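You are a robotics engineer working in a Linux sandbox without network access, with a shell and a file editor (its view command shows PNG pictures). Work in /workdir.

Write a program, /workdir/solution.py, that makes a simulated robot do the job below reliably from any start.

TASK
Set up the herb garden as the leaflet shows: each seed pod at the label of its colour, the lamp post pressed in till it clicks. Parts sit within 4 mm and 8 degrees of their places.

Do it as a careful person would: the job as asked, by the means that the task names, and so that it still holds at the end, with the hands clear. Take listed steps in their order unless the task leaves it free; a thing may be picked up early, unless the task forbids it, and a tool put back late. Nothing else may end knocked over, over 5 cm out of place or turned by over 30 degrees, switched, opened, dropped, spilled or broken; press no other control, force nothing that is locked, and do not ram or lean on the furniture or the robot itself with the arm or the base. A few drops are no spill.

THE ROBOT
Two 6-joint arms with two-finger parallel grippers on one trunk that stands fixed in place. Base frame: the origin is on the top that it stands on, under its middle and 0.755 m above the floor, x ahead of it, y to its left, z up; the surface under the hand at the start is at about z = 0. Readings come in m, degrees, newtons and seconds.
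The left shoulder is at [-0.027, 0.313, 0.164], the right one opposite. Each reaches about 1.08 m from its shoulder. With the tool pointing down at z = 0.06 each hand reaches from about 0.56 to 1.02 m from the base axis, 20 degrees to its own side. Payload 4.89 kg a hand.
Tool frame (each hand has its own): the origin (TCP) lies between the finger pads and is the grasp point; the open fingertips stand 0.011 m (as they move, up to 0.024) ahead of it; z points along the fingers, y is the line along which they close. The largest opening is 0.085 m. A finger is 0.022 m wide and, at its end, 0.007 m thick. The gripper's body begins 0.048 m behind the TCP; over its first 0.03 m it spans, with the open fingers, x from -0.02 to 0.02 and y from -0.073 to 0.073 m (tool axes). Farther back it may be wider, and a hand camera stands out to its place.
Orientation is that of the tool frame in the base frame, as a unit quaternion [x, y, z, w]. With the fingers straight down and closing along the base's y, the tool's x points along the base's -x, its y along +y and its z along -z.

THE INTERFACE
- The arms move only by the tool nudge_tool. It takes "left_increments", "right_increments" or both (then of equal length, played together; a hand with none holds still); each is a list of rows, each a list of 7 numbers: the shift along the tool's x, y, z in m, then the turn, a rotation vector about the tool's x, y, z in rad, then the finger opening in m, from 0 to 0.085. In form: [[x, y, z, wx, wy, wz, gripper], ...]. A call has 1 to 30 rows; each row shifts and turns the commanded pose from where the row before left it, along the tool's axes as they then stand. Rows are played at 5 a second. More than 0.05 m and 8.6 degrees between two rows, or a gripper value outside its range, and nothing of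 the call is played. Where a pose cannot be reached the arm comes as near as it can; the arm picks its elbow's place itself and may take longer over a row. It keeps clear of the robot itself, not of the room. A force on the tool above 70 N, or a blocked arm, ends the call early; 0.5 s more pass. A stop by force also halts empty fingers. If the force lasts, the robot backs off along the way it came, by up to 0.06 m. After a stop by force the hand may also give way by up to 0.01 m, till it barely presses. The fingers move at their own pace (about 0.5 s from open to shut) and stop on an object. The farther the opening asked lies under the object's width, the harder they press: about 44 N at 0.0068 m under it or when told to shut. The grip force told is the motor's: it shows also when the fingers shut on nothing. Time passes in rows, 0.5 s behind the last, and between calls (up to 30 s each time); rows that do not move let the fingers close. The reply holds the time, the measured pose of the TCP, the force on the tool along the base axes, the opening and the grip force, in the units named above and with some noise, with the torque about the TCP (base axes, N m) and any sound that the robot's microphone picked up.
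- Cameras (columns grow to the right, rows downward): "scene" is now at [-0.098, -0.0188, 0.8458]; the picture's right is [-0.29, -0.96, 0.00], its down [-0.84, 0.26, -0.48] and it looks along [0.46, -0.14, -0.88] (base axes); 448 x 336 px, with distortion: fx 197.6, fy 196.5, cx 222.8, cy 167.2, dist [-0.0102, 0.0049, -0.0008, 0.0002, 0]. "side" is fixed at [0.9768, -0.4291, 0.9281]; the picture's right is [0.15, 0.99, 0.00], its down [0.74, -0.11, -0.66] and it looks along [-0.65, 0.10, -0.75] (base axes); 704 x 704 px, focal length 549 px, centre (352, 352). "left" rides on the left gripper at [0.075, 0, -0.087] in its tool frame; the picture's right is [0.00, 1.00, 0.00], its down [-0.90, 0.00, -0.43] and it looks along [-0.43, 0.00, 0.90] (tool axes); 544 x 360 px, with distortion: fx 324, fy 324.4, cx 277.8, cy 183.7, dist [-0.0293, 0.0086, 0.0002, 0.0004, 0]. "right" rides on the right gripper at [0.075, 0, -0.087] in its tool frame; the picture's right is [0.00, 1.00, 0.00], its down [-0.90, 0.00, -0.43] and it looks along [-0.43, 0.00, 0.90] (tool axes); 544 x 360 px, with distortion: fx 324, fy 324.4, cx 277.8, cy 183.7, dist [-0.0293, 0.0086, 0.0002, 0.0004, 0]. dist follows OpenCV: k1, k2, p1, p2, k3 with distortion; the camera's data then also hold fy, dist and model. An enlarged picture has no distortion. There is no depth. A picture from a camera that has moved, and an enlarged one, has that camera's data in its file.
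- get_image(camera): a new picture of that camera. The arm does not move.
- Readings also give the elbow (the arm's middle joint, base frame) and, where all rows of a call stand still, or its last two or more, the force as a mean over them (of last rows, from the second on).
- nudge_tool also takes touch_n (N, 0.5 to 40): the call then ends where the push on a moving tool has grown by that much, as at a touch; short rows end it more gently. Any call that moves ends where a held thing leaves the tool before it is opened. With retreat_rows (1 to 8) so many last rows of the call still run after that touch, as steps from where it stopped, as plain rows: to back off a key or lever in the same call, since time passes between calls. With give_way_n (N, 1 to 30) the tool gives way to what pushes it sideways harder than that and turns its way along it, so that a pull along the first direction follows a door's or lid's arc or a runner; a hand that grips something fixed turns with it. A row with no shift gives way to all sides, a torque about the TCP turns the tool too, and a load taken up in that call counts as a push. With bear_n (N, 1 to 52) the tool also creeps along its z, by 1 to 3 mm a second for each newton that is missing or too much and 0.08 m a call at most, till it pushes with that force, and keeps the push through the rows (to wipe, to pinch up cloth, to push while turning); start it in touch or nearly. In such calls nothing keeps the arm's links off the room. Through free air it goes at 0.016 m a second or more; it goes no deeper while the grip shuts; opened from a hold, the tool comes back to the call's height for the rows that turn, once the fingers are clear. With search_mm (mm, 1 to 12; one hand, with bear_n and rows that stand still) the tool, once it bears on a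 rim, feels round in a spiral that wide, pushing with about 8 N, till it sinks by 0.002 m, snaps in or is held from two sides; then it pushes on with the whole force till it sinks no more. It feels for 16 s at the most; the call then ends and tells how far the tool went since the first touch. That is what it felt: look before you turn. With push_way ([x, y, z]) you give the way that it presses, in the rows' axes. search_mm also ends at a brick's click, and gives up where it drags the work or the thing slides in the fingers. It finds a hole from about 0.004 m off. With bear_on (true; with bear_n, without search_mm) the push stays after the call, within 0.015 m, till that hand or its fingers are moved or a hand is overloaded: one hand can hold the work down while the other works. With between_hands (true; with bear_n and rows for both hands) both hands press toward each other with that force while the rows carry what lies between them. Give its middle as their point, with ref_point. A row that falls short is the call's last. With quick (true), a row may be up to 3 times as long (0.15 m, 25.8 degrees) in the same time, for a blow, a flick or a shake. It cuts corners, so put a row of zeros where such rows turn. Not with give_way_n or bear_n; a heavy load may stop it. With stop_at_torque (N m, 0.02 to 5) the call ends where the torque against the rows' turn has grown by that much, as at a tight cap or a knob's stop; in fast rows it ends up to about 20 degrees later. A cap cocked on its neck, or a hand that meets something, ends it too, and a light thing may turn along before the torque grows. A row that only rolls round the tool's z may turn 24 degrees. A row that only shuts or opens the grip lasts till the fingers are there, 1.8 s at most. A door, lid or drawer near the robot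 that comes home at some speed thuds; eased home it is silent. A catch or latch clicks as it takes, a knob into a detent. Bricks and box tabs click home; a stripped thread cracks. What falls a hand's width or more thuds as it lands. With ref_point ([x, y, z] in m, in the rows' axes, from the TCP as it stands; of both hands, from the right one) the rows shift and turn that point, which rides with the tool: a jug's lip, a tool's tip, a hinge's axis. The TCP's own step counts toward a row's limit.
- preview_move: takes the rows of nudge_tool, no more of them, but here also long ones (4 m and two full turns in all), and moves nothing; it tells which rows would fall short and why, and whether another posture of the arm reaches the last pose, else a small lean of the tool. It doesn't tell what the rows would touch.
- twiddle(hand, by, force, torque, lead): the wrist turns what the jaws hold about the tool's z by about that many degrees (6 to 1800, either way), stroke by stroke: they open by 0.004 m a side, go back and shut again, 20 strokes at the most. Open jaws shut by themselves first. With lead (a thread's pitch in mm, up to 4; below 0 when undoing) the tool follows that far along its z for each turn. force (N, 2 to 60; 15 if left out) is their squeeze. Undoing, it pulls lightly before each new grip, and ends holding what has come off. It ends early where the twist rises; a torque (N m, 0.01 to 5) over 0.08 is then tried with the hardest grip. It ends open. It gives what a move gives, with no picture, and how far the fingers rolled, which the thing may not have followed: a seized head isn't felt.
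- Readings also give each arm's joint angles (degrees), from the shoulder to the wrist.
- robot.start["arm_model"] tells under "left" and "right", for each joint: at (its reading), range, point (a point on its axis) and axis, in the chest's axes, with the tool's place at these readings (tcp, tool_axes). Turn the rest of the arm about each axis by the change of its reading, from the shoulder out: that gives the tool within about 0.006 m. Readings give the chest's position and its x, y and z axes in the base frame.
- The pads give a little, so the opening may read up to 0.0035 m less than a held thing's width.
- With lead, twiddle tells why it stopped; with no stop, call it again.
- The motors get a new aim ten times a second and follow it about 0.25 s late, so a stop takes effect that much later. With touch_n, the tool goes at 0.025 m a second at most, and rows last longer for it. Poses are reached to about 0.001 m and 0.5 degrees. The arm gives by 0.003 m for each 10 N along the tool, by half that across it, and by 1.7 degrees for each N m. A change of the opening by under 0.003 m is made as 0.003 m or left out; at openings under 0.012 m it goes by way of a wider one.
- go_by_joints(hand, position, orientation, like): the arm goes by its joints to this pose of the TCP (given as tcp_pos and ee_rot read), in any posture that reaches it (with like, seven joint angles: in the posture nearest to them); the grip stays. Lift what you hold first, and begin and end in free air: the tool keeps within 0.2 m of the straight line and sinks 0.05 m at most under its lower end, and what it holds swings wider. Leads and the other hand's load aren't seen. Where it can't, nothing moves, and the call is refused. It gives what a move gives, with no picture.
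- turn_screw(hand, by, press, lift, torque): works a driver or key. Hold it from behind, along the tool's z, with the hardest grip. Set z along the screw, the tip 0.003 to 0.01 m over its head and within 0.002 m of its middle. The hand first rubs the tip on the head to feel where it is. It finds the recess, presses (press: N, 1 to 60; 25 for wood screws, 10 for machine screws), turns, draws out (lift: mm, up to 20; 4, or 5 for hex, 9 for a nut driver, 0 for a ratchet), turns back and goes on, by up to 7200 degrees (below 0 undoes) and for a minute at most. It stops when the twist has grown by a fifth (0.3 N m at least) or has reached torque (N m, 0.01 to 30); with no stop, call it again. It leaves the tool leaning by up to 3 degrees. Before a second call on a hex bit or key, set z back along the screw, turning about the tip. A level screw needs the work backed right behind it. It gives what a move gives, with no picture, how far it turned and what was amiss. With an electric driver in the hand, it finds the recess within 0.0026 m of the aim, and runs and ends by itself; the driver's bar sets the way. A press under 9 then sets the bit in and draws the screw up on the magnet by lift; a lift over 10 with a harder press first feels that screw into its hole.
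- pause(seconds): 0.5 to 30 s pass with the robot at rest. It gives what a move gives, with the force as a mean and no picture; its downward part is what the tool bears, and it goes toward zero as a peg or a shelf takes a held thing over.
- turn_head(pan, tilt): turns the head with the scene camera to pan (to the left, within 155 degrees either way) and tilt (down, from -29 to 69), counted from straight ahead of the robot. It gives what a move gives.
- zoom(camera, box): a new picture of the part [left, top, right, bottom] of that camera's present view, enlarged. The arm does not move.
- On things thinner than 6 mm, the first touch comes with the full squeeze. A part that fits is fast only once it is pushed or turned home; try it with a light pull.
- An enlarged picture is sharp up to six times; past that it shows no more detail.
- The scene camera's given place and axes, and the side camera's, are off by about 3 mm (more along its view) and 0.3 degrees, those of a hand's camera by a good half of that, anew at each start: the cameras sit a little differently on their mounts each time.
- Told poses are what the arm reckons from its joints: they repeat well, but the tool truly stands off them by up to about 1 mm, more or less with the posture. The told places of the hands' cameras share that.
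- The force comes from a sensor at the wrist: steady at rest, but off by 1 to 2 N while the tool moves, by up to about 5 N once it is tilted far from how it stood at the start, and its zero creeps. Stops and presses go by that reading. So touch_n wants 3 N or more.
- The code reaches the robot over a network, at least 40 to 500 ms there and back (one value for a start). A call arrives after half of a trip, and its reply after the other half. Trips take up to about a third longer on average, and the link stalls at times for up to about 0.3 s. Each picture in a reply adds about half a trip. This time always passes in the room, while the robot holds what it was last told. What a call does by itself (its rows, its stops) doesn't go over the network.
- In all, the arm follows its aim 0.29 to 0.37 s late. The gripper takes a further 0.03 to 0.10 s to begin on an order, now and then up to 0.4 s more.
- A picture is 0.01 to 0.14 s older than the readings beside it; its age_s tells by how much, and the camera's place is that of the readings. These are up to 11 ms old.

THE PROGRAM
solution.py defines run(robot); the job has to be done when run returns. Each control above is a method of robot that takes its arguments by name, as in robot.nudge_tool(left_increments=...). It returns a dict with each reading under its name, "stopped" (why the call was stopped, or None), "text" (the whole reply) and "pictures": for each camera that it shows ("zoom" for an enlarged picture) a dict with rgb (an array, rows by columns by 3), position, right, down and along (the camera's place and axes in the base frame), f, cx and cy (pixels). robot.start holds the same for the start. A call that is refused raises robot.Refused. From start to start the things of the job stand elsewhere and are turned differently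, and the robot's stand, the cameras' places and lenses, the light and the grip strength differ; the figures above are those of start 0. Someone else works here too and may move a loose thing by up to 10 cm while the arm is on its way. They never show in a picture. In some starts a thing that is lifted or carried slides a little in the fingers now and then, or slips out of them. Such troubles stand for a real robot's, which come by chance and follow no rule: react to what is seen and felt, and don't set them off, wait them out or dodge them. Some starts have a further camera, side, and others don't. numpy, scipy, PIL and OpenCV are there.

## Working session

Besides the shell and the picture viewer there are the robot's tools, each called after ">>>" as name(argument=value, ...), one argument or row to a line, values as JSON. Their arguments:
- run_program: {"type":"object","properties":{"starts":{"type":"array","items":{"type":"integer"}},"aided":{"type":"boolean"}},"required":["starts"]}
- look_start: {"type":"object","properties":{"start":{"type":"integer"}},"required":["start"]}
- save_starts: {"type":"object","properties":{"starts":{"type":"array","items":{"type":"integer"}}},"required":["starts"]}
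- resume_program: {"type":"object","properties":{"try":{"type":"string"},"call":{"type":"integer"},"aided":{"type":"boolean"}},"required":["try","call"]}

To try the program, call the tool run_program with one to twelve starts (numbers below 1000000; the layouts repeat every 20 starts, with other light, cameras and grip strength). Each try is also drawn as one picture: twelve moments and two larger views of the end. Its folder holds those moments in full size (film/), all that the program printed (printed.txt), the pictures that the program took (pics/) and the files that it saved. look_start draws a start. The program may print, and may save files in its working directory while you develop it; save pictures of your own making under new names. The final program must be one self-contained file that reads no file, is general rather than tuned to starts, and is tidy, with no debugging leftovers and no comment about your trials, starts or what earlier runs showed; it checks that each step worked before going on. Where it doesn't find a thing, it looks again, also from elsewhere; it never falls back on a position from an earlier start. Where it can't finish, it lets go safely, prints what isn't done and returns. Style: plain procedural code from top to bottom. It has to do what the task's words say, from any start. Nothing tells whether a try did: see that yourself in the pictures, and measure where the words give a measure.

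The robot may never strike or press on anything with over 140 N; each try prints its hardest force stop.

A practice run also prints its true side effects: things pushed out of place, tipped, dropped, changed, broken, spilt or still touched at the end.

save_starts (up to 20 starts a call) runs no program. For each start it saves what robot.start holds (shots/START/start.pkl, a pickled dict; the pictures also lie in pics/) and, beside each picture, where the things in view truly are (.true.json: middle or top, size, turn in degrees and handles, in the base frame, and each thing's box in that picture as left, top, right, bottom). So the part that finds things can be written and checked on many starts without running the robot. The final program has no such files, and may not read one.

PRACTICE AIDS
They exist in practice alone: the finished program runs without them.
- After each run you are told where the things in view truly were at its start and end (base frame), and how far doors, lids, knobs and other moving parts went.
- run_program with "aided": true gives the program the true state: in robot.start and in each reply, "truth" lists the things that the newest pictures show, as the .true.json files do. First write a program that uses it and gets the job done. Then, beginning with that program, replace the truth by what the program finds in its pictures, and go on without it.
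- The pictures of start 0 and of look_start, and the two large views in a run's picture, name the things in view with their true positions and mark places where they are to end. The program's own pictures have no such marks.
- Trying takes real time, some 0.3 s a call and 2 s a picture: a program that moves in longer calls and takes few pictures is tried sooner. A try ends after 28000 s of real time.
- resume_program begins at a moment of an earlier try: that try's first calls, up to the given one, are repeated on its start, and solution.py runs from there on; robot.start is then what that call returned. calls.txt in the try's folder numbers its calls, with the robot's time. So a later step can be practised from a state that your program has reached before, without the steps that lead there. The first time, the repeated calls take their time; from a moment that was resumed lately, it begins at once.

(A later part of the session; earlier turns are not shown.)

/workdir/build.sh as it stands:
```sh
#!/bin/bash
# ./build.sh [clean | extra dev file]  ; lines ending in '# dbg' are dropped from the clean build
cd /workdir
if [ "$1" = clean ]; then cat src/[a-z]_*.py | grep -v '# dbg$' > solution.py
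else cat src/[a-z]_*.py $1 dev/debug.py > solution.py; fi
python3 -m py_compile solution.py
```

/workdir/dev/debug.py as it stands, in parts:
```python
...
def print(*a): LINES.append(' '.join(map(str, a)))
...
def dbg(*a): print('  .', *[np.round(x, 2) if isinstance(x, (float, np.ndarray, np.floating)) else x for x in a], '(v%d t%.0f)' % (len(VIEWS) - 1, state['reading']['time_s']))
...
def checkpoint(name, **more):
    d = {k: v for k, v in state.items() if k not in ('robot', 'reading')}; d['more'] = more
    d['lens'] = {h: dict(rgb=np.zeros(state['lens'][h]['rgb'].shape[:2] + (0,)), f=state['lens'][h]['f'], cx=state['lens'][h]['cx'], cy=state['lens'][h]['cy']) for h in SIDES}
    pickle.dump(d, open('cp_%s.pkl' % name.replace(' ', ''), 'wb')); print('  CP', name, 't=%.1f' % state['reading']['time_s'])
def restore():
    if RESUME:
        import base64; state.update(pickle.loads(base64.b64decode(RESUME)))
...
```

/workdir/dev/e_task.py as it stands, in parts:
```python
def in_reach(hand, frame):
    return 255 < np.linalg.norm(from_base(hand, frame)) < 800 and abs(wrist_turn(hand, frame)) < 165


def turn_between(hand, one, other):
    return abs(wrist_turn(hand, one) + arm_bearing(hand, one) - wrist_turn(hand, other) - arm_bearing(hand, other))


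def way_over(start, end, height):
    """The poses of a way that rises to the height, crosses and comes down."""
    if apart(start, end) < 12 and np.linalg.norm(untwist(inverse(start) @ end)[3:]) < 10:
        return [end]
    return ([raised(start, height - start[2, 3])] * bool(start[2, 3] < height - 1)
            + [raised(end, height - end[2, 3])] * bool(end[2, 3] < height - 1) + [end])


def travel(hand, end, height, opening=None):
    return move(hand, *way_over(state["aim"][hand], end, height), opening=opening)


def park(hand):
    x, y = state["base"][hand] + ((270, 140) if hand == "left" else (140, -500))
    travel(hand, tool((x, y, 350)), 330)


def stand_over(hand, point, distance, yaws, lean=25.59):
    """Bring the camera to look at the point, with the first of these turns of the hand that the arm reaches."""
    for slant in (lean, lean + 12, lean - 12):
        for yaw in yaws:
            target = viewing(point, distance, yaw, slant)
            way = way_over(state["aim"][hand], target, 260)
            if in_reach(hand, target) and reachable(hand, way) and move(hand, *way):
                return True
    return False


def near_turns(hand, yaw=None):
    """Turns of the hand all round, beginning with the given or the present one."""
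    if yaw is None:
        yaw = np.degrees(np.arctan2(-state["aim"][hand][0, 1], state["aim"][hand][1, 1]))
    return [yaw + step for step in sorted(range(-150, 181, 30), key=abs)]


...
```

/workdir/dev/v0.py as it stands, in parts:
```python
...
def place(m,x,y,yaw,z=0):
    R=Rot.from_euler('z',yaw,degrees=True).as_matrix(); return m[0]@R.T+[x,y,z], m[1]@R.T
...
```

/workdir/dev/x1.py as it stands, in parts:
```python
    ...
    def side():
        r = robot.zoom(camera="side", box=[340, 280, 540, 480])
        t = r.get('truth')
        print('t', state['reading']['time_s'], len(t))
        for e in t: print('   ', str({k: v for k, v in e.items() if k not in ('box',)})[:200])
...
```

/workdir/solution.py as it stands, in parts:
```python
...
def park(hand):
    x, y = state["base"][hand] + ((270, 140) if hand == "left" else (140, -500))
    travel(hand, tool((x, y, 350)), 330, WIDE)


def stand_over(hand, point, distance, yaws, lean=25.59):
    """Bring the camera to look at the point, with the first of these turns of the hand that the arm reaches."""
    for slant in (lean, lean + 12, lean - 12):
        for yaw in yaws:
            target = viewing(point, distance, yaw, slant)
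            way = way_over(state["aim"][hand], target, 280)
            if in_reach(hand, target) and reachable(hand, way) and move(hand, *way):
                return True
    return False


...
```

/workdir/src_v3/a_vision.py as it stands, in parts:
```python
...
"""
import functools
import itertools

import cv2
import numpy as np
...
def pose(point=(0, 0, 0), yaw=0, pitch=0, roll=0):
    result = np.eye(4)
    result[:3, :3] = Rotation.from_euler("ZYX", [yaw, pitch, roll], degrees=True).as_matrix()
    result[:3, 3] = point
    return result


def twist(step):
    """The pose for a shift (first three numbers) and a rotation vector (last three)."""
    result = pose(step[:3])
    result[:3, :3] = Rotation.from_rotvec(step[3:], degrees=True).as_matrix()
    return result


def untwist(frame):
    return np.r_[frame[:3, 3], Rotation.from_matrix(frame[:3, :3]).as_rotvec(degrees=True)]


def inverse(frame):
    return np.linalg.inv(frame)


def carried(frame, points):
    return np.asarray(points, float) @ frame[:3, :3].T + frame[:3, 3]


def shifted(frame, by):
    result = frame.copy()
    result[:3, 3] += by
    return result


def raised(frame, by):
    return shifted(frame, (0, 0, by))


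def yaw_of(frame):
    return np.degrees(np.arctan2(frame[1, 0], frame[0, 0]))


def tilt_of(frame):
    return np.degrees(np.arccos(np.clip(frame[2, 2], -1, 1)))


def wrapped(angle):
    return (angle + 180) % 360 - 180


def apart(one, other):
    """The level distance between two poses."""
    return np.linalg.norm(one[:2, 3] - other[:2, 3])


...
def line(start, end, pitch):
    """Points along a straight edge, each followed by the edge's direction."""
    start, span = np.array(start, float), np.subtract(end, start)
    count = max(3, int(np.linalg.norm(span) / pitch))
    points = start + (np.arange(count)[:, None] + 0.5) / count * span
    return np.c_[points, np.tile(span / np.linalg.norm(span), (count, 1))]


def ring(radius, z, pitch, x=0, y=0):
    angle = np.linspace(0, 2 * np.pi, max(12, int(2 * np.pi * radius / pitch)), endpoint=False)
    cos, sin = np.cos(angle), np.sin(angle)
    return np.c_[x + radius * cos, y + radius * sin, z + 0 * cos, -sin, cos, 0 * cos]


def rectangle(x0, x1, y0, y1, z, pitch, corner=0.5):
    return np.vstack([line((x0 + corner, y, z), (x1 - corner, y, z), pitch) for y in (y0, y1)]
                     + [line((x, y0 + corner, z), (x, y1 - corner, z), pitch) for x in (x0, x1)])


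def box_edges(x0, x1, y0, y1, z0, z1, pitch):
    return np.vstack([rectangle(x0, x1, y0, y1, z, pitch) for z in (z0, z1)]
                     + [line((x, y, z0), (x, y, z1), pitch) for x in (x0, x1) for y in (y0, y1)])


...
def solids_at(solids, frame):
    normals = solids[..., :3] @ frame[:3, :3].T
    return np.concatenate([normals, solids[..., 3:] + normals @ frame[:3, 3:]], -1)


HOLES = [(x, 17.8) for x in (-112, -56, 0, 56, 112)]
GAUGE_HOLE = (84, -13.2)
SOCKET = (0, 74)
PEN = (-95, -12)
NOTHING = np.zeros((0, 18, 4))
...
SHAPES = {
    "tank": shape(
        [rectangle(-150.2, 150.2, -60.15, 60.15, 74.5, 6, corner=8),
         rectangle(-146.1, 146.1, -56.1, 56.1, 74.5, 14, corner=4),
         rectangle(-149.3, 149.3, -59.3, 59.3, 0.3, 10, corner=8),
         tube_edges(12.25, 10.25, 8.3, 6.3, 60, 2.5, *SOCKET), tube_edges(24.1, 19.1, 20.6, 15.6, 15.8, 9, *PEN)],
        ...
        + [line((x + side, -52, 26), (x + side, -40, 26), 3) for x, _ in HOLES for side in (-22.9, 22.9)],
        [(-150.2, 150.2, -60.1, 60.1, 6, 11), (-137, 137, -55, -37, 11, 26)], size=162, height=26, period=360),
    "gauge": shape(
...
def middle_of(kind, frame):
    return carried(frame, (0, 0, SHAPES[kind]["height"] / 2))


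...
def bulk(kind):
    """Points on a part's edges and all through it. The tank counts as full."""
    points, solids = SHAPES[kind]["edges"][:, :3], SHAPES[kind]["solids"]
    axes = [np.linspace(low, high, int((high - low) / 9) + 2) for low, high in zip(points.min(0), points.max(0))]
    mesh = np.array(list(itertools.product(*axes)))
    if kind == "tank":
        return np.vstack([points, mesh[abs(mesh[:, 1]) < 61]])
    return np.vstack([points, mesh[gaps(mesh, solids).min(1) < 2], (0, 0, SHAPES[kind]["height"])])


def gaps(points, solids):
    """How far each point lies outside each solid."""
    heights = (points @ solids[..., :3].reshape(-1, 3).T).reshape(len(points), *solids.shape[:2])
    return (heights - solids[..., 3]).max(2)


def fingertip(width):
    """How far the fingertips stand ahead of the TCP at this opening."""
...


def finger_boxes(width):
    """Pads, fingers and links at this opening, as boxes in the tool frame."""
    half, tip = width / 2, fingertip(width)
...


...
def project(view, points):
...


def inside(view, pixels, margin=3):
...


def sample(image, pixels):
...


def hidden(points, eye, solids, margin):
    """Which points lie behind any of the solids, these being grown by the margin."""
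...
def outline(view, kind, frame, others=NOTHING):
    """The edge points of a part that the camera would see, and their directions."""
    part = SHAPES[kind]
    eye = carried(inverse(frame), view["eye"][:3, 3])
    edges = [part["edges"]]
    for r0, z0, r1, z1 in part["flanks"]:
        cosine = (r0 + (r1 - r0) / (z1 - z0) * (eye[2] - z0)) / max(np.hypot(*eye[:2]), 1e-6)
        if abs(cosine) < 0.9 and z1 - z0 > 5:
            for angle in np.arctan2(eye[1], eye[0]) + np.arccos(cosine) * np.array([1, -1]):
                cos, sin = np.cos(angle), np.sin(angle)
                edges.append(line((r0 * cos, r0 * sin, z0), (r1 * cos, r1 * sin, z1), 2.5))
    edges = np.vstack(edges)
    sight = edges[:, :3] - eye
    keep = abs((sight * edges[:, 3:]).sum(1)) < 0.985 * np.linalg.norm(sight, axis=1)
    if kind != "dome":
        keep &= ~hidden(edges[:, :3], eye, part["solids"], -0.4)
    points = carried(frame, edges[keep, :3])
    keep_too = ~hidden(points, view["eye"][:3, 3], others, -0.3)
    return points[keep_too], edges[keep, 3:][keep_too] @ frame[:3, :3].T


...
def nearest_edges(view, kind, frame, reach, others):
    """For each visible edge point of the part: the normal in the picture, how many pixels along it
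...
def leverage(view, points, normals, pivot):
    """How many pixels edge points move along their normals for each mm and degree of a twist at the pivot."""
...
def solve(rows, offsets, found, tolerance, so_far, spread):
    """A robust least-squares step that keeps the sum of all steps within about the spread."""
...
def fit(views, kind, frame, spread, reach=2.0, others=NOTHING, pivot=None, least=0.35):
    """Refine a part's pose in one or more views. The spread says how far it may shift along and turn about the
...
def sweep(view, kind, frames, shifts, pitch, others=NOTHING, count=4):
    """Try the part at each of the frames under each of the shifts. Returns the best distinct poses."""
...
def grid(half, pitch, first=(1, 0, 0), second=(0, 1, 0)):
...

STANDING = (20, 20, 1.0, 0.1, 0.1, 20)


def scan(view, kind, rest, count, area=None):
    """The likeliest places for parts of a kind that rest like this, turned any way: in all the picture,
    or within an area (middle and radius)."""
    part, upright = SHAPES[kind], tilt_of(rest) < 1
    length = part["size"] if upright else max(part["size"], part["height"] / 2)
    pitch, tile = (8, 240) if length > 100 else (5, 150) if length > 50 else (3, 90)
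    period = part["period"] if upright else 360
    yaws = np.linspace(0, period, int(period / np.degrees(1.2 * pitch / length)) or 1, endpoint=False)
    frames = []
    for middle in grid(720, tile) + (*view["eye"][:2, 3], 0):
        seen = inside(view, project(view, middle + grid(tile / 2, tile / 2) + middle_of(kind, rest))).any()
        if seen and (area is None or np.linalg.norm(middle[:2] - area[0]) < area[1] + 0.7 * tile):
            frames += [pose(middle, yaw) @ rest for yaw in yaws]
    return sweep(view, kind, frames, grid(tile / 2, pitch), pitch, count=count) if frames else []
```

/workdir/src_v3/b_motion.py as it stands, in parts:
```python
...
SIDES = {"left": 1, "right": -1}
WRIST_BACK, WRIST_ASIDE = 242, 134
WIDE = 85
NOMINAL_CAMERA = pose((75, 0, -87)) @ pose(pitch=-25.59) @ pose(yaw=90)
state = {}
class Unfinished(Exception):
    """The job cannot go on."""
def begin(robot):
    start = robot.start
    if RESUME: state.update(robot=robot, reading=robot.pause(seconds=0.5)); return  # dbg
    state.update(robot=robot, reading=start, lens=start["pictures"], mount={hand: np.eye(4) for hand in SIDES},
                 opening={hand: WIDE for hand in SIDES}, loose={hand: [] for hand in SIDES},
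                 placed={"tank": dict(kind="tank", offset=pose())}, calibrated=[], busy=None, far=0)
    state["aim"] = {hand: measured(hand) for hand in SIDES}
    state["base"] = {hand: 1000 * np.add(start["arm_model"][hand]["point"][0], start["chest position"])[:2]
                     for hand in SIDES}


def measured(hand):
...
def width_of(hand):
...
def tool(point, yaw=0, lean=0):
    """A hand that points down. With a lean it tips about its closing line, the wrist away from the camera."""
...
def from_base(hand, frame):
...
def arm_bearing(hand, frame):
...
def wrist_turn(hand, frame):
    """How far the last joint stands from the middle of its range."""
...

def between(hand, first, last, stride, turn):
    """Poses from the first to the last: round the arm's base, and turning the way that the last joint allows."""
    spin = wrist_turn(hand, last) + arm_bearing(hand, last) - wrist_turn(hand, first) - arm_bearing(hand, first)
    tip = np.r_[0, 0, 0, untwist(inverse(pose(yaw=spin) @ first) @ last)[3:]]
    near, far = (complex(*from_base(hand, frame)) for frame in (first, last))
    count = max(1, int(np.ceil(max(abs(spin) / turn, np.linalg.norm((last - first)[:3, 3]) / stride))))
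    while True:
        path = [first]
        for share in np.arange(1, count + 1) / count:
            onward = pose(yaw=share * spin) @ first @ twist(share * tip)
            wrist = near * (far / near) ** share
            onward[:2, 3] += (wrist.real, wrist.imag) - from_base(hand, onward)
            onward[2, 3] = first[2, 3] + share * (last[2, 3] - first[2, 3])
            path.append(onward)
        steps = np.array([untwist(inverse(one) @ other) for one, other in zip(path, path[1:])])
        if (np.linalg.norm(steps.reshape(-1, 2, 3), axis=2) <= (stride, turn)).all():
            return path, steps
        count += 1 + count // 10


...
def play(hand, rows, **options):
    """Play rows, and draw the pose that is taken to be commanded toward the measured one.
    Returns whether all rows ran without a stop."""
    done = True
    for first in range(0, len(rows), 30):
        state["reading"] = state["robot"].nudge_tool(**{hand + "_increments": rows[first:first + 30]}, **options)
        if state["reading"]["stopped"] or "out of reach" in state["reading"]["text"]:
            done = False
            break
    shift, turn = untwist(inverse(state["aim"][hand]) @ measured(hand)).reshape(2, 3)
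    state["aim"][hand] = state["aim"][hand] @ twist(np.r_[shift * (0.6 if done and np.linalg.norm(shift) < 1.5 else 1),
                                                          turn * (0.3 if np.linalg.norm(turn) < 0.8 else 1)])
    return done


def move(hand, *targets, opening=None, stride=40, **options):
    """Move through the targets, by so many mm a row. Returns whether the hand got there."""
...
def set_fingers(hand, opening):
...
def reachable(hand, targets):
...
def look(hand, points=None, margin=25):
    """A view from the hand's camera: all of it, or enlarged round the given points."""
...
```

View /workdir/tmp/a.png

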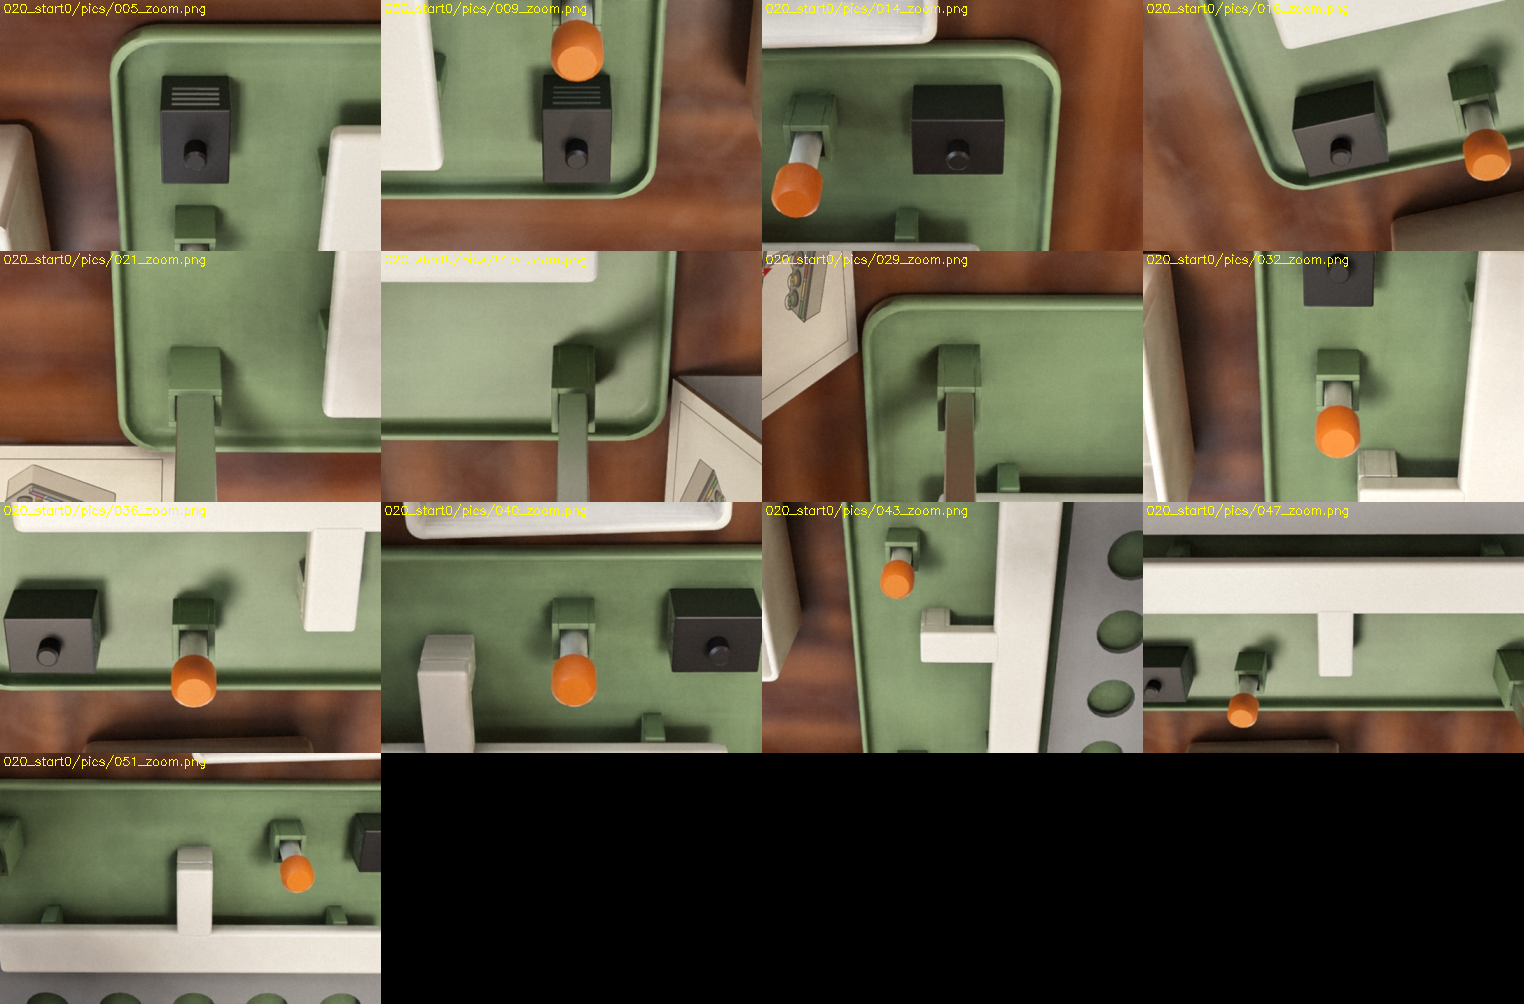

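```bash
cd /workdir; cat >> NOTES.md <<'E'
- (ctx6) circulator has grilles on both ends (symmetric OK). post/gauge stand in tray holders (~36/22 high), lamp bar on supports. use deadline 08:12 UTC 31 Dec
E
python3 - <<'E'
import re
p='src/a_vision.py'; s=open(p).read()
s=s.replace('''import functools
import itertools
''','''import collections
import functools
import itertools
''')
s=s.replace('''        [(-150.2, 150.2, -60.1, 60.1, 6, 11), (-137, 137, -55, -37, 11, 26)], size=162, height=26, period=360),''',
'''        [(-143.7, 143.7, -53.7, 53.7, 0, 6), (-150.2, 150.2, -60.1, 60.1, 6, 11), (-137, 137, -55, -37, 11, 26)],
        size=162, height=26, period=360),''')
s=s.replace('''    points, solids = SHAPES[kind]["edges"][:, :3], SHAPES[kind]["solids"]
    axes = [np.linspace(low, high, int((high - low) / 9) + 2) for low, high in zip(points.min(0), points.max(0))]
    mesh = np.array(list(itertools.product(*axes)))
    if kind == "tank":
        return np.vstack([points, mesh[abs(mesh[:, 1]) < 61]])
    return np.vstack([points, mesh[gaps(mesh, solids).min(1) < 2], (0, 0, SHAPES[kind]["height"])])
''','''    part = SHAPES[kind]
    points = np.vstack([part["edges"][:, :3], (0, 0, 0), (0, 0, part["height"])])
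    axes = [np.linspace(low, high, int((high - low) / 9) + 2) for low, high in zip(points.min(0), points.max(0))]
    mesh = np.array(list(itertools.product(*axes)))
    return np.vstack([points, mesh[abs(mesh[:, 1]) < 61 if kind == "tank" else gaps(mesh, part["solids"]).min(1) < 0.5]])
''')
s=s.replace('''STANDING = (20, 20, 1.0, 0.1, 0.1, 20)


def scan(view, kind, rest, count, area=None):
    """The likeliest places for parts of a kind that rest like this, turned any way: in all the picture,
    or within an area (middle and radius)."""''','''def scan(view, kind, rest, count, near=None):
    """The likeliest places for parts of a kind that rest like this, turned any way: in all the picture,
    or only near the given points."""''')
s=s.replace('''(area is None or np.linalg.norm(middle[:2] - area[0]) < area[1] + 0.7 * tile)''','''(near is None or np.linalg.norm((near - middle)[:, :2], axis=1).min() < 0.75 * tile)''')
open(p,'w').write(s)

p='src/b_motion.py'; s=open(p).read()
s=s.replace('''WRIST_BACK, WRIST_ASIDE = 242, 134
WIDE = 85
''','''WRIST_BACK, WRIST_LINK, WRIST_ASIDE, WRIST_RADIUS = 242, 100, 134, 62
WIDE = 85
# At this height the empty hand crosses over everything.
HIGH = 285
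''')
s=s.replace('''    state.update(robot=robot, reading=start, lens=start["pictures"], mount={hand: np.eye(4) for hand in SIDES},
                 opening={hand: WIDE for hand in SIDES}, loose={hand: [] for hand in SIDES},
                 placed={"tank": dict(kind="tank", offset=pose())}, calibrated=[], busy=None, far=0)
''','''    state.update(robot=robot, reading=start, lens=start["pictures"], mount={hand: np.eye(4) for hand in SIDES},
                 opening={hand: WIDE for hand in SIDES}, loose={hand: [] for hand in SIDES},
                 spots={hand: [] for hand in SIDES}, calibrated=[], busy=None, clicked=False,
                 placed={"tank": dict(kind="tank", offset=pose()), "pen": dict(kind="pen", offset=pose((*PEN, 0))),
                         "socket": dict(kind="socket", offset=pose((*SOCKET, 0)))})
''')
s=s.replace('''def between(hand,''','''def arm_normal(hand, frame):
    bearing = np.radians(arm_bearing(hand, frame))
    return np.array([-np.sin(bearing), np.cos(bearing), 0])


def wrist_joints(hand, frame):
    """The middles of the wrist's three housings."""
    normal, centre = arm_normal(hand, frame), carried(frame, (0, 0, -WRIST_BACK))
    back = np.cross(normal, frame[:3, 2])
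    first = centre + WRIST_LINK * back / np.linalg.norm(back)
    return np.array([centre, first, first + SIDES[hand] * WRIST_ASIDE * normal])


def between(hand,''')
s=s.replace('''        state["reading"] = state["robot"].nudge_tool(**{hand + "_increments": rows[first:first + 30]}, **options)
        if state["reading"]["stopped"] or "out of reach" in state["reading"]["text"]:
            done = False
            break
''','''        try:
            reading = state["robot"].nudge_tool(**{hand + "_increments": rows[first:first + 30]}, **options)
            state.update(reading=reading, clicked=state["clicked"] or bool(re.search("heard:.*(snap|click)", reading["text"])))
            done = not reading["stopped"] and "out of reach" not in reading["text"]
        except state["robot"].Refused:
            done = False
        if not done:
            break
''')
s=s.replace('''    return 255 < np.linalg.norm(from_base(hand, frame)) < 800 and abs(wrist_turn(hand, frame)) < 165
''','''    return (255 < np.linalg.norm(from_base(hand, frame)) < 800 and abs(wrist_turn(hand, frame)) < 165
            and abs(arm_normal(hand, frame) @ frame[:3, 2]) < 0.85)
''')
s=s.replace('''def way_over(start, end, height):''','''def way_over(start, end, height=HIGH):''')
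s=s.replace('''def travel(hand, end, height, opening=None):
    return move(hand, *way_over(state["aim"][hand], end, height), opening=opening)
''','''def travel(hand, end, opening, height=HIGH):
    return move(hand, *way_over(state["aim"][hand], end, height), opening=opening)
''')
s=s.replace('''travel(hand, tool((x, y, 350)), 330, WIDE)''','''travel(hand, tool((x, y, 350)), WIDE, 330)''')
s=s.replace('''way_over(state["aim"][hand], target, 280)''','''way_over(state["aim"][hand], target)''')
s=s.replace('''and move(hand, *way):''','''and move(hand, *way, opening=WIDE):''')
open(p,'w').write(s)
p='src/a_vision.py'; s=open(p).read()
s=s.replace("import itertools\n","import itertools\nimport re\n")
open(p,'w').write(s)
E
cat > src/c_task.py <<'E'


# ---------------------------------------------------------------- finding things

TRAY = 6
KINDS = {"left": ("deck", "lamp", "post", "gauge", "circulator"), "right": ("basket", "pod", "dome")}
FIRST_LOOK = {"left": (375, 150), "right": (390, -465)}
# The share of a part's edges that a picture has to confirm, and points on its top whose colour is checked.
LEAST = {"tank": 0.7, "deck": 0.68, "lamp": 0.7, "post": 0.4, "gauge": 0.42, "circulator": 0.42, "basket": 0.48,
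         "pod": 0.48, "dome": 0.45}
FACES = {"basket": np.vstack([ring(13, 46, 5), ring(10, 46, 5)]), "pod": ring(8, 56, 3), "gauge": ring(4, 65, 2),
         "dome": ring(9, 34, 3), "circulator": rectangle(-16, 16, -11, 11, 28, 3), "tank": ring(20, 4, 9),
         "post": rectangle(-6, 6, -4, 4, 190, 1.5), "deck": line((-120, -15, 11), (60, -15, 11), 20),
         "lamp": line((-120, -55, 31), (120, -55, 31), 20)}
# The ways in which a part may lie when it has fallen: its pitch and roll.
ASKEW = [(0, 0), (12, 0), (-12, 0), (0, 19), (0, -19)]
RESTS = {"basket": [(74, 0), (180, 0)], "pod": [(85, 0), (180, 0)], "dome": [(90, 0), (180, 0)], "gauge": [(86, 0)],
         "post": [(90, 0), (0, 90)], "circulator": [(90, 0), (0, 90), (150, 0), (0, 140)], "deck": ASKEW, "lamp": ASKEW}
# How far a fit may shift and turn a part: one that stands, one that lies, and one that is seen from two sides.
STANDING, LYING, FREE = (20, 20, 1, 0.1, 0.1, 20), (20, 20, 1.5, 4, 4, 20), (10, 10, 10, 10, 10, 10)


def paint(view, frame, points):
    return sample(view["smooth"], project(view, carried(frame, points[:, :3]))[None])


def colours(view, frame, points):
    """Hue, saturation and brightness at points of a part."""
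    return cv2.cvtColor(paint(view, frame, points), cv2.COLOR_RGB2HSV)[0]


def hue_of(shades):
    """The hue of the stronger colours among these."""
    return np.degrees(np.angle((shades[:, 1] ** 3 * np.exp(1j * np.radians(shades[:, 0]))).sum()))


def face_of(kind, frame):
    """Points that show a part's colour: on its top if it stands, else inside it."""
    return FACES[kind][:, :3] - (0, 0, 9 * (tilt_of(frame) > 30))


def stands_out(view, kind, frame):
    """Whether a part's top is of one colour, and differs from what lies round it."""
    within, without = (paint(view, frame, FACES[kind][:, :3] * scale)[0] for scale in (1, (1.6, 1.8, 1)))
    scatter = np.linalg.norm(within - np.median(within, axis=0), axis=1)
    return np.percentile(np.linalg.norm(within - without, axis=1), 25) > max(12, np.percentile(scatter, 75))


def looks_like(view, kind, frame):
    face, lying = face_of(kind, frame), tilt_of(frame) > 30
    if inside(view, project(view, carried(frame, face))).mean() < (0.9 if SHAPES[kind]["size"] < 100 else 0.4):
        return False
    shades = colours(view, frame, face)
    hue, (saturation, value) = hue_of(shades), np.median(shades[:, 1:], axis=0)
    if kind == "basket":
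        return np.percentile(shades[:, 2], 10) < 80 and saturation < 0.5
    if kind == "pod":
        dotted = lying or colours(view, frame, ring(1.5, 56, 1))[:, 2].mean() < 0.85 * value
        return saturation > 0.18 and value > 90 and dotted
    if kind == "gauge":
        return abs(hue - 27) < 18 and saturation > 0.3 and value > 150
    if kind == "circulator":
        grey = saturation < (0.15 if 55 < hue < 170 else 0.36)
        return value < 180 and grey and (lying or stands_out(view, kind, frame))
    if kind == "post":
        return value > 120 and saturation < 0.2 and (lying or stands_out(view, kind, frame))
    return saturation < 0.3 and value > 90


def solids_of(parts):
    return np.concatenate([NOTHING] + [solids_at(SHAPES[part["kind"]]["solids"], part["frame"]) for part in parts])


def clearance(points, solids):
    """How near the points come to the solids."""
    return gaps(points, solids).min() if len(solids) else np.inf


def body_of(part):
    return carried(part["frame"], bulk(part["kind"]))


def resting(kind, pitch, roll, floor):
    """A part's pose when it lies so on a floor of that height, with its middle over the origin."""
    frame = pose(pitch=pitch, roll=roll)
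    return shifted(frame, (*-middle_of(kind, frame)[:2], floor - carried(frame, bulk(kind))[:, 2].min()))


def frame_of(name):
    return state["tank"] @ state["placed"][name]["offset"]


def assembly(without=()):
    """The tank and all that is in place."""
    return [dict(kind=part["kind"], frame=frame_of(name)) for name, part in state["placed"].items()
            if name not in without and part["kind"] not in ("socket", *without)]


def landmark():
    """What shows where the garden stands: the tank, till the deck covers it."""
    return "deck" if "deck" in state["placed"] else "tank"


def note_pose(name, frame):
    """Note where a part of the garden was seen. The tank and the deck take all the rest along."""
    if name in ("tank", "deck"):
        tank = frame @ inverse(state["placed"][name]["offset"])
        state["tank"] = pose((*tank[:2, 3], 0), yaw_of(tank))
    else:
        state["placed"][name]["offset"] = inverse(state["tank"]) @ frame


def corners(kind, frame, margin=0):
    size = SHAPES[kind]["size"] + margin
    return carried(frame, list(itertools.product((-size, size), (-size, size), (0, SHAPES[kind]["height"]))))


def search(view, kind, rests, known, near=None):
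    """The parts of a kind that a picture shows resting in these ways beside the known things, the clearest first.
    Those at places where a closer look has found nothing come last."""
    solids, hits, big = solids_of(known), [], SHAPES[kind]["size"] > 100
    for rest in rests:
        spread = STANDING if tilt_of(rest) < 1 else LYING
        for rough in scan(view, kind, rest, 8 if big else 60, near):
            if clearance(carried(rough, np.vstack([FACES[kind][:, :3] - (0, 0, 2), (0, 0, 2)])), solids) > 0:
                frame, quality = fit([view], kind, rough, spread, 9 if big else 3.5)
                if quality > LEAST[kind] - 0.1 and looks_like(view, kind, frame):
                    frame, quality = fit([view], kind, frame, spread, 1.0, solids)
                    hits.append(dict(kind=kind, frame=frame, quality=quality, views=[],
                                     doubts=sum(alike(kind, frame, other) for other in state["doubts"]),
                                     hue=hue_of(colours(view, frame, face_of(kind, frame)))))
    found = []
    for hit in sorted(hits, key=lambda entry: 0.25 * entry["doubts"] - entry["quality"]):
        if hit["quality"] > LEAST[kind] and hit["doubts"] < 2:
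            found += [hit] * (not any(alike(kind, hit["frame"], other["frame"], 1.5) for other in found))
    return found


def alike(kind, one, other, sizes=0.7):
    """Whether a part at these two poses has its middle and its top at about the same places."""
    points = [(0, 0, SHAPES[kind]["height"] / 2), (0, 0, SHAPES[kind]["height"])]
    return np.linalg.norm(carried(one, points) - carried(other, points), axis=1).max() < sizes * SHAPES[kind]["size"]


def spot(view, kind, guess, slack, others, rise=1.0, least=0.35):
    """Find a part within so many mm of where it is expected."""
    part = SHAPES[kind]
    pitch = max(1.0, slack / 12)
    turn = np.degrees(1.5 * pitch / part["size"])
    yaws = np.arange(-4, 5) * turn if part["period"] else [0]
    rough = sweep(view, kind, [guess @ pose(yaw=yaw) for yaw in yaws], grid(slack, pitch), pitch, others, 3)
    fits = [fit([view], kind, frame, (2, 2, rise, 0.1, 0.1, 3), 1.5 * pitch, others, least=least)
            for frame in [guess] + rough]
    return max(fits, key=lambda hit: hit[1] * (1.2 if hit is fits[0] else 1))


def sight(view, name, slack, others=NOTHING):
    """Bring the pose of a part of the garden up to date. Returns whether the picture shows it about where it was."""
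    kind = state["placed"][name]["kind"]
    others = np.concatenate([others, solids_of(assembly(without=(name, "tank", "pen")))])
    frame, quality = spot(view, kind, frame_of(name), slack, others, 0.1, 0.12)
    dbg('sight', name, untwist(inverse(frame_of(name)) @ frame), quality)  # dbg
    if quality > 0.4:
        note_pose(name, frame)
    return quality > 0.4


def find_garden(hand):
    """Search the table for the tank, or for the deck on it."""
    kind = landmark()
    floor = state["placed"][kind]["offset"][2, 3]
    x, y = state["tank"][:2, 3] if "tank" in state else (330, -100)
    for dx, dy in ((0, 0), (0, 150), (0, -150), (120, 0), (-110, 0)):
        if stand_over(hand, (x + dx, y + dy, floor), 470, near_turns(hand, 0)):
            hits = search(look(hand), kind, [pose((0, 0, floor))], [])
            if hits:
                note_pose(kind, hits[0]["frame"])
                return
    raise Unfinished(f"the {kind} was not found")


def adjust(sights, frame):
    """The camera's pose on its mount and the thing's pose that agree best with several sights of that thing,
    and how many pixels its edges then miss by."""
    spread, total = np.array([2, 2, 2, 0.25, 0.25, 0.25, 20, 20, 0.1, 0.05, 0.05, 10]), np.zeros(12)
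    pivot, moved = pose(frame[:3, 3]), frame
    for tolerance in (5, 2, 1, 0.5, 0.3):
        rows, offsets = [], []
        for view, model, normals, seen in sights:
            view["eye"], points = view["told"] @ twist(total[:6]), carried(moved, model)
            rows.append(np.c_[-leverage(view, points, normals, view["eye"]), leverage(view, points, normals, pivot)])
            offsets.append(seen - (project(view, points) * normals).sum(1))
        offsets = np.concatenate(offsets)
        total += solve(np.vstack(rows), offsets, np.ones(len(offsets)), tolerance, total, spread)
        moved = pivot @ twist(total[6:]) @ inverse(pivot) @ frame
    return twist(total[:6]), moved, np.median(abs(offsets))


def edges_seen(view, kind, frame, others):
    """The edge points of a thing that a picture shows, with their normals and places in it, or None."""
    frame = spot(view, kind, frame, 8, others, 3)[0]
    frame, quality = fit([view], kind, frame, (5, 5, 5, 0.5, 0.5, 2), 1.0, others)
    if quality < 0.55:
        return None
    points, normals, offsets, found, _ = nearest_edges(view, kind, frame, 0.7, others)
    seen = (project(view, points) * normals).sum(1) + offsets
    return view, carried(inverse(frame), points[found]), normals[found], seen[found]


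def calibrate(hand):
    """Work out how the camera sits on the hand, from views of the garden from several sides."""
    kind = landmark()
    frame, sights = frame_of(kind), []
    bearing = arm_bearing(hand, tool(frame[:3, 3]))
    for turn, lean, distance, aside in ((0, 25, 400, 40), (-100, 8, 300, -30), (20, 0, 300, 0), (110, 30, 300, 30),
                                        (-50, 15, 350, 0), (60, 10, 350, -30)):
        middle = carried(frame, (aside, 0, SHAPES[kind]["height"]))
        if len(sights) < 4 and stand_over(hand, middle, distance, near_turns(hand, bearing + turn), lean):
            seen = edges_seen(look(hand), kind, frame, solids_of(assembly(without=("tank", "pen", "deck"))))
            sights += [seen] if seen else []
    if len(sights) < 3:
        return False
    mount, frame, miss = adjust(sights, frame)
    dbg('cal', hand, untwist(mount), untwist(inverse(frame_of(kind)) @ frame), miss, len(sights))  # dbg
    if miss < 0.5:
        state["mount"][hand] = mount
        note_pose(kind, frame)
    return miss < 0.5


def read_labels(hand):
    """The hue of the label at each hole."""
    for yaw in (0, 90, -90, 180):
        if stand_over(hand, carried(frame_of("deck"), (0, -20, 26)), 380, near_turns(hand, yaw_of(state["tank"]) + yaw)):
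            view = look(hand)
            if not sight(view, "deck", 8):
                find_garden(hand)
                continue
            hues = []
            for x, _ in HOLES:
                points = rectangle(x - 20, x + 20, -50, -42, 26, 2)[:, :3]
                there = carried(frame_of("deck"), points)
                seen = inside(view, project(view, there)) & ~hidden(there, view["eye"][:3, 3], view["fingers"], 2)
                if seen.mean() > 0.4:
                    hues.append(hue_of(colours(view, frame_of("deck"), points[seen])))
            dbg('labels', np.array(hues))  # dbg
            if len(hues) == len(HOLES) and all(abs(wrapped(a - b)) > 20 for a, b in itertools.combinations(hues, 2)):
                return np.array(hues)
    raise Unfinished("the labels could not be read")


def wanted(part, step):
    """Whether a part serves for the step: a pod has to be of its label's colour."""
    if part["kind"] != step["kind"]:
        return False
    return part["kind"] != "pod" or abs(wrapped(state["labels"] - part["hue"])).argmin() == step["hole"]


def unaccounted(hand, kind):
    """How many parts of a kind are neither in place nor known to lie somewhere."""
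    return (sum(step["kind"] == kind and step["name"] not in state["placed"] for step in STEPS)
            - sum(part["kind"] == kind for part in state["loose"][hand]))


def bystanders(hand, part=None):
    return [other for other in state["loose"][hand] + assembly() if other is not part]


def examine(hand, part, view):
    """Work out from two near views how a fallen part lies. Returns whether it is there."""
    kind, others = part["kind"], solids_of(bystanders(hand, part))
    pitch = 4 if SHAPES[kind]["size"] > 100 else 1.5
    for lean, turn in ((25, 0), (0, 90)):
        middle = middle_of(kind, part["frame"])
        ray = (middle - view["eye"][:3, 3]) / np.linalg.norm(middle - view["eye"][:3, 3])
        if not stand_over(hand, middle, 380, [yaw + turn for yaw in near_turns(hand)], lean):
            return False
        view = look(hand, corners(kind, part["frame"], 30))
        part["views"].append(view)
        tilts = [pose(middle) @ twist(np.r_[0, 0, 0, tilt]) @ pose(-middle) @ part["frame"] for tilt in grid(16, 8)]
        shifts = np.vstack([grid(2 * pitch, pitch) + depth * ray for depth in np.arange(-30, 31, pitch)])
        rough = sweep(view, kind, tilts, shifts, pitch, others, 8)
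        fits = [fit(part["views"], kind, frame, FREE, 2 * pitch, others) for frame in [part["frame"]] + rough]
        part["frame"], part["quality"] = max(fits, key=lambda hit: hit[1])
        dbg('examine', kind, middle_of(kind, part['frame']), 'tilt', tilt_of(part['frame']), 'low', body_of(part)[:, 2].min(), part['quality'], looks_like(view, kind, part['frame']))  # dbg
        if part["quality"] < 0.5 or not looks_like(view, kind, part["frame"]):
            return False
    part["hue"] = hue_of(colours(view, part["frame"], face_of(kind, part["frame"])))
    return body_of(part)[:, 2].min() > -4


def find_fallen(hand, step, view):
    """Search a view for the step's part lying on the table, on the garden, or leaning against that."""
    kind, known = step["kind"], bystanders(hand)
    hits = search(view, kind, [resting(kind, *rest, TRAY / 2) for rest in RESTS[kind]], known)
    hits += search(view, kind, [resting(kind, *rest, floor) for rest in {(0, 0), *RESTS[kind]} for floor in (45, 82)],
                   known, carried(state["tank"], bulk("tank")))
    dbg('fallen', *['(%.0f,%.0f,%.0f)%.0f/%.2f' % (*middle_of(kind, p['frame']), tilt_of(p['frame']), p['quality']) for p in sorted(hits, key=lambda hit: -hit['quality'])[:8]])  # dbg
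    for part in sorted([hit for hit in hits if wanted(hit, step)], key=lambda hit: -hit["quality"])[:3]:
        seen_at = part["frame"]
        if examine(hand, part, view) and wanted(part, step):
            return part
        state["doubts"].append(seen_at)
    return None


def overviews(hand):
    """Views of the hand's side of the table, of where a part fell, and of all round."""
    (x, y), side = FIRST_LOOK[hand], SIDES[hand]
    places = [(x, y, 0)] + [(*place, 0) for place in state["falls"][-1:]] + [(x, y - 150 * side, 90)]
    places += [(*state["tank"][:2, 3], 0), (x, y + 120 * side, -90), (x + 120, y, 0), (x - 120, y, 0),
               (480, -100, 90), (200, -100, -90)]
    for x, y, yaw in places:
        if stand_over(hand, (x, y, 0), 450, near_turns(hand, yaw + 45 * (1 + side))):
            yield look(hand)


def survey(hand, step):
    """Look over the loose parts, from more places if need be, and return one for the step.
    After a fall, the part that fell comes first."""
    loose = state["loose"][hand] = []
    for count, view in enumerate(overviews(hand)):
        for kind in KINDS[hand]:
            if unaccounted(hand, kind) > 0:
                loose += search(view, kind, [pose((0, 0, TRAY))], bystanders(hand))[:unaccounted(hand, kind)]
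        dbg('seen', *['%s(%.0f,%.0f)%.2f' % (p['kind'][:3], *p['frame'][:2, 3], p['quality']) for p in loose])  # dbg
        if "far" not in state and loose:
            state["far"] = max(body_of(part)[:, 0].max() for part in loose)
        fitting = [part for part in loose if wanted(part, step)]
        if fitting and (not state["falls"] or unaccounted(hand, step["kind"]) <= 0 or count > 2):
            return max(fitting, key=lambda part: part["frame"][0, 3] + 100 * part["quality"] - 500 * part["doubts"])
        fallen = find_fallen(hand, step, view) if count or state["falls"] else None
        if fallen:
            loose.append(fallen)
            return fallen
    return None
E
cat > src/d_work.py <<'E'


# ---------------------------------------------------------------- taking and carrying a part

def hold_at(point, deep, width, play, squeeze, yaws=range(0, 360, 15)):
    """A way to hold a part: where, how far the fingertips reach down past that, the width there, the open fingers'
    play to each side, how far under the width they shut, and the turns of the hand."""
    return dict(point=point, deep=deep, width=width, play=play, squeeze=squeeze, yaws=yaws)


HOLDS = {
    "circulator": [hold_at((0, 0, 33), 4.2, 10.2, 6, 11), hold_at((0, 0, 16), 9, 29.5, 6, 8, (0, 180)),
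                   hold_at((0, 0, 16), 9, 39.5, 6, 8, (90, 270))],
    "deck": [hold_at((0, -46, 19), 7, 18, 7, 18, (0, 180))],
    "gauge": [hold_at((0, 0, 56), 17, 18.8, 7, 8)],
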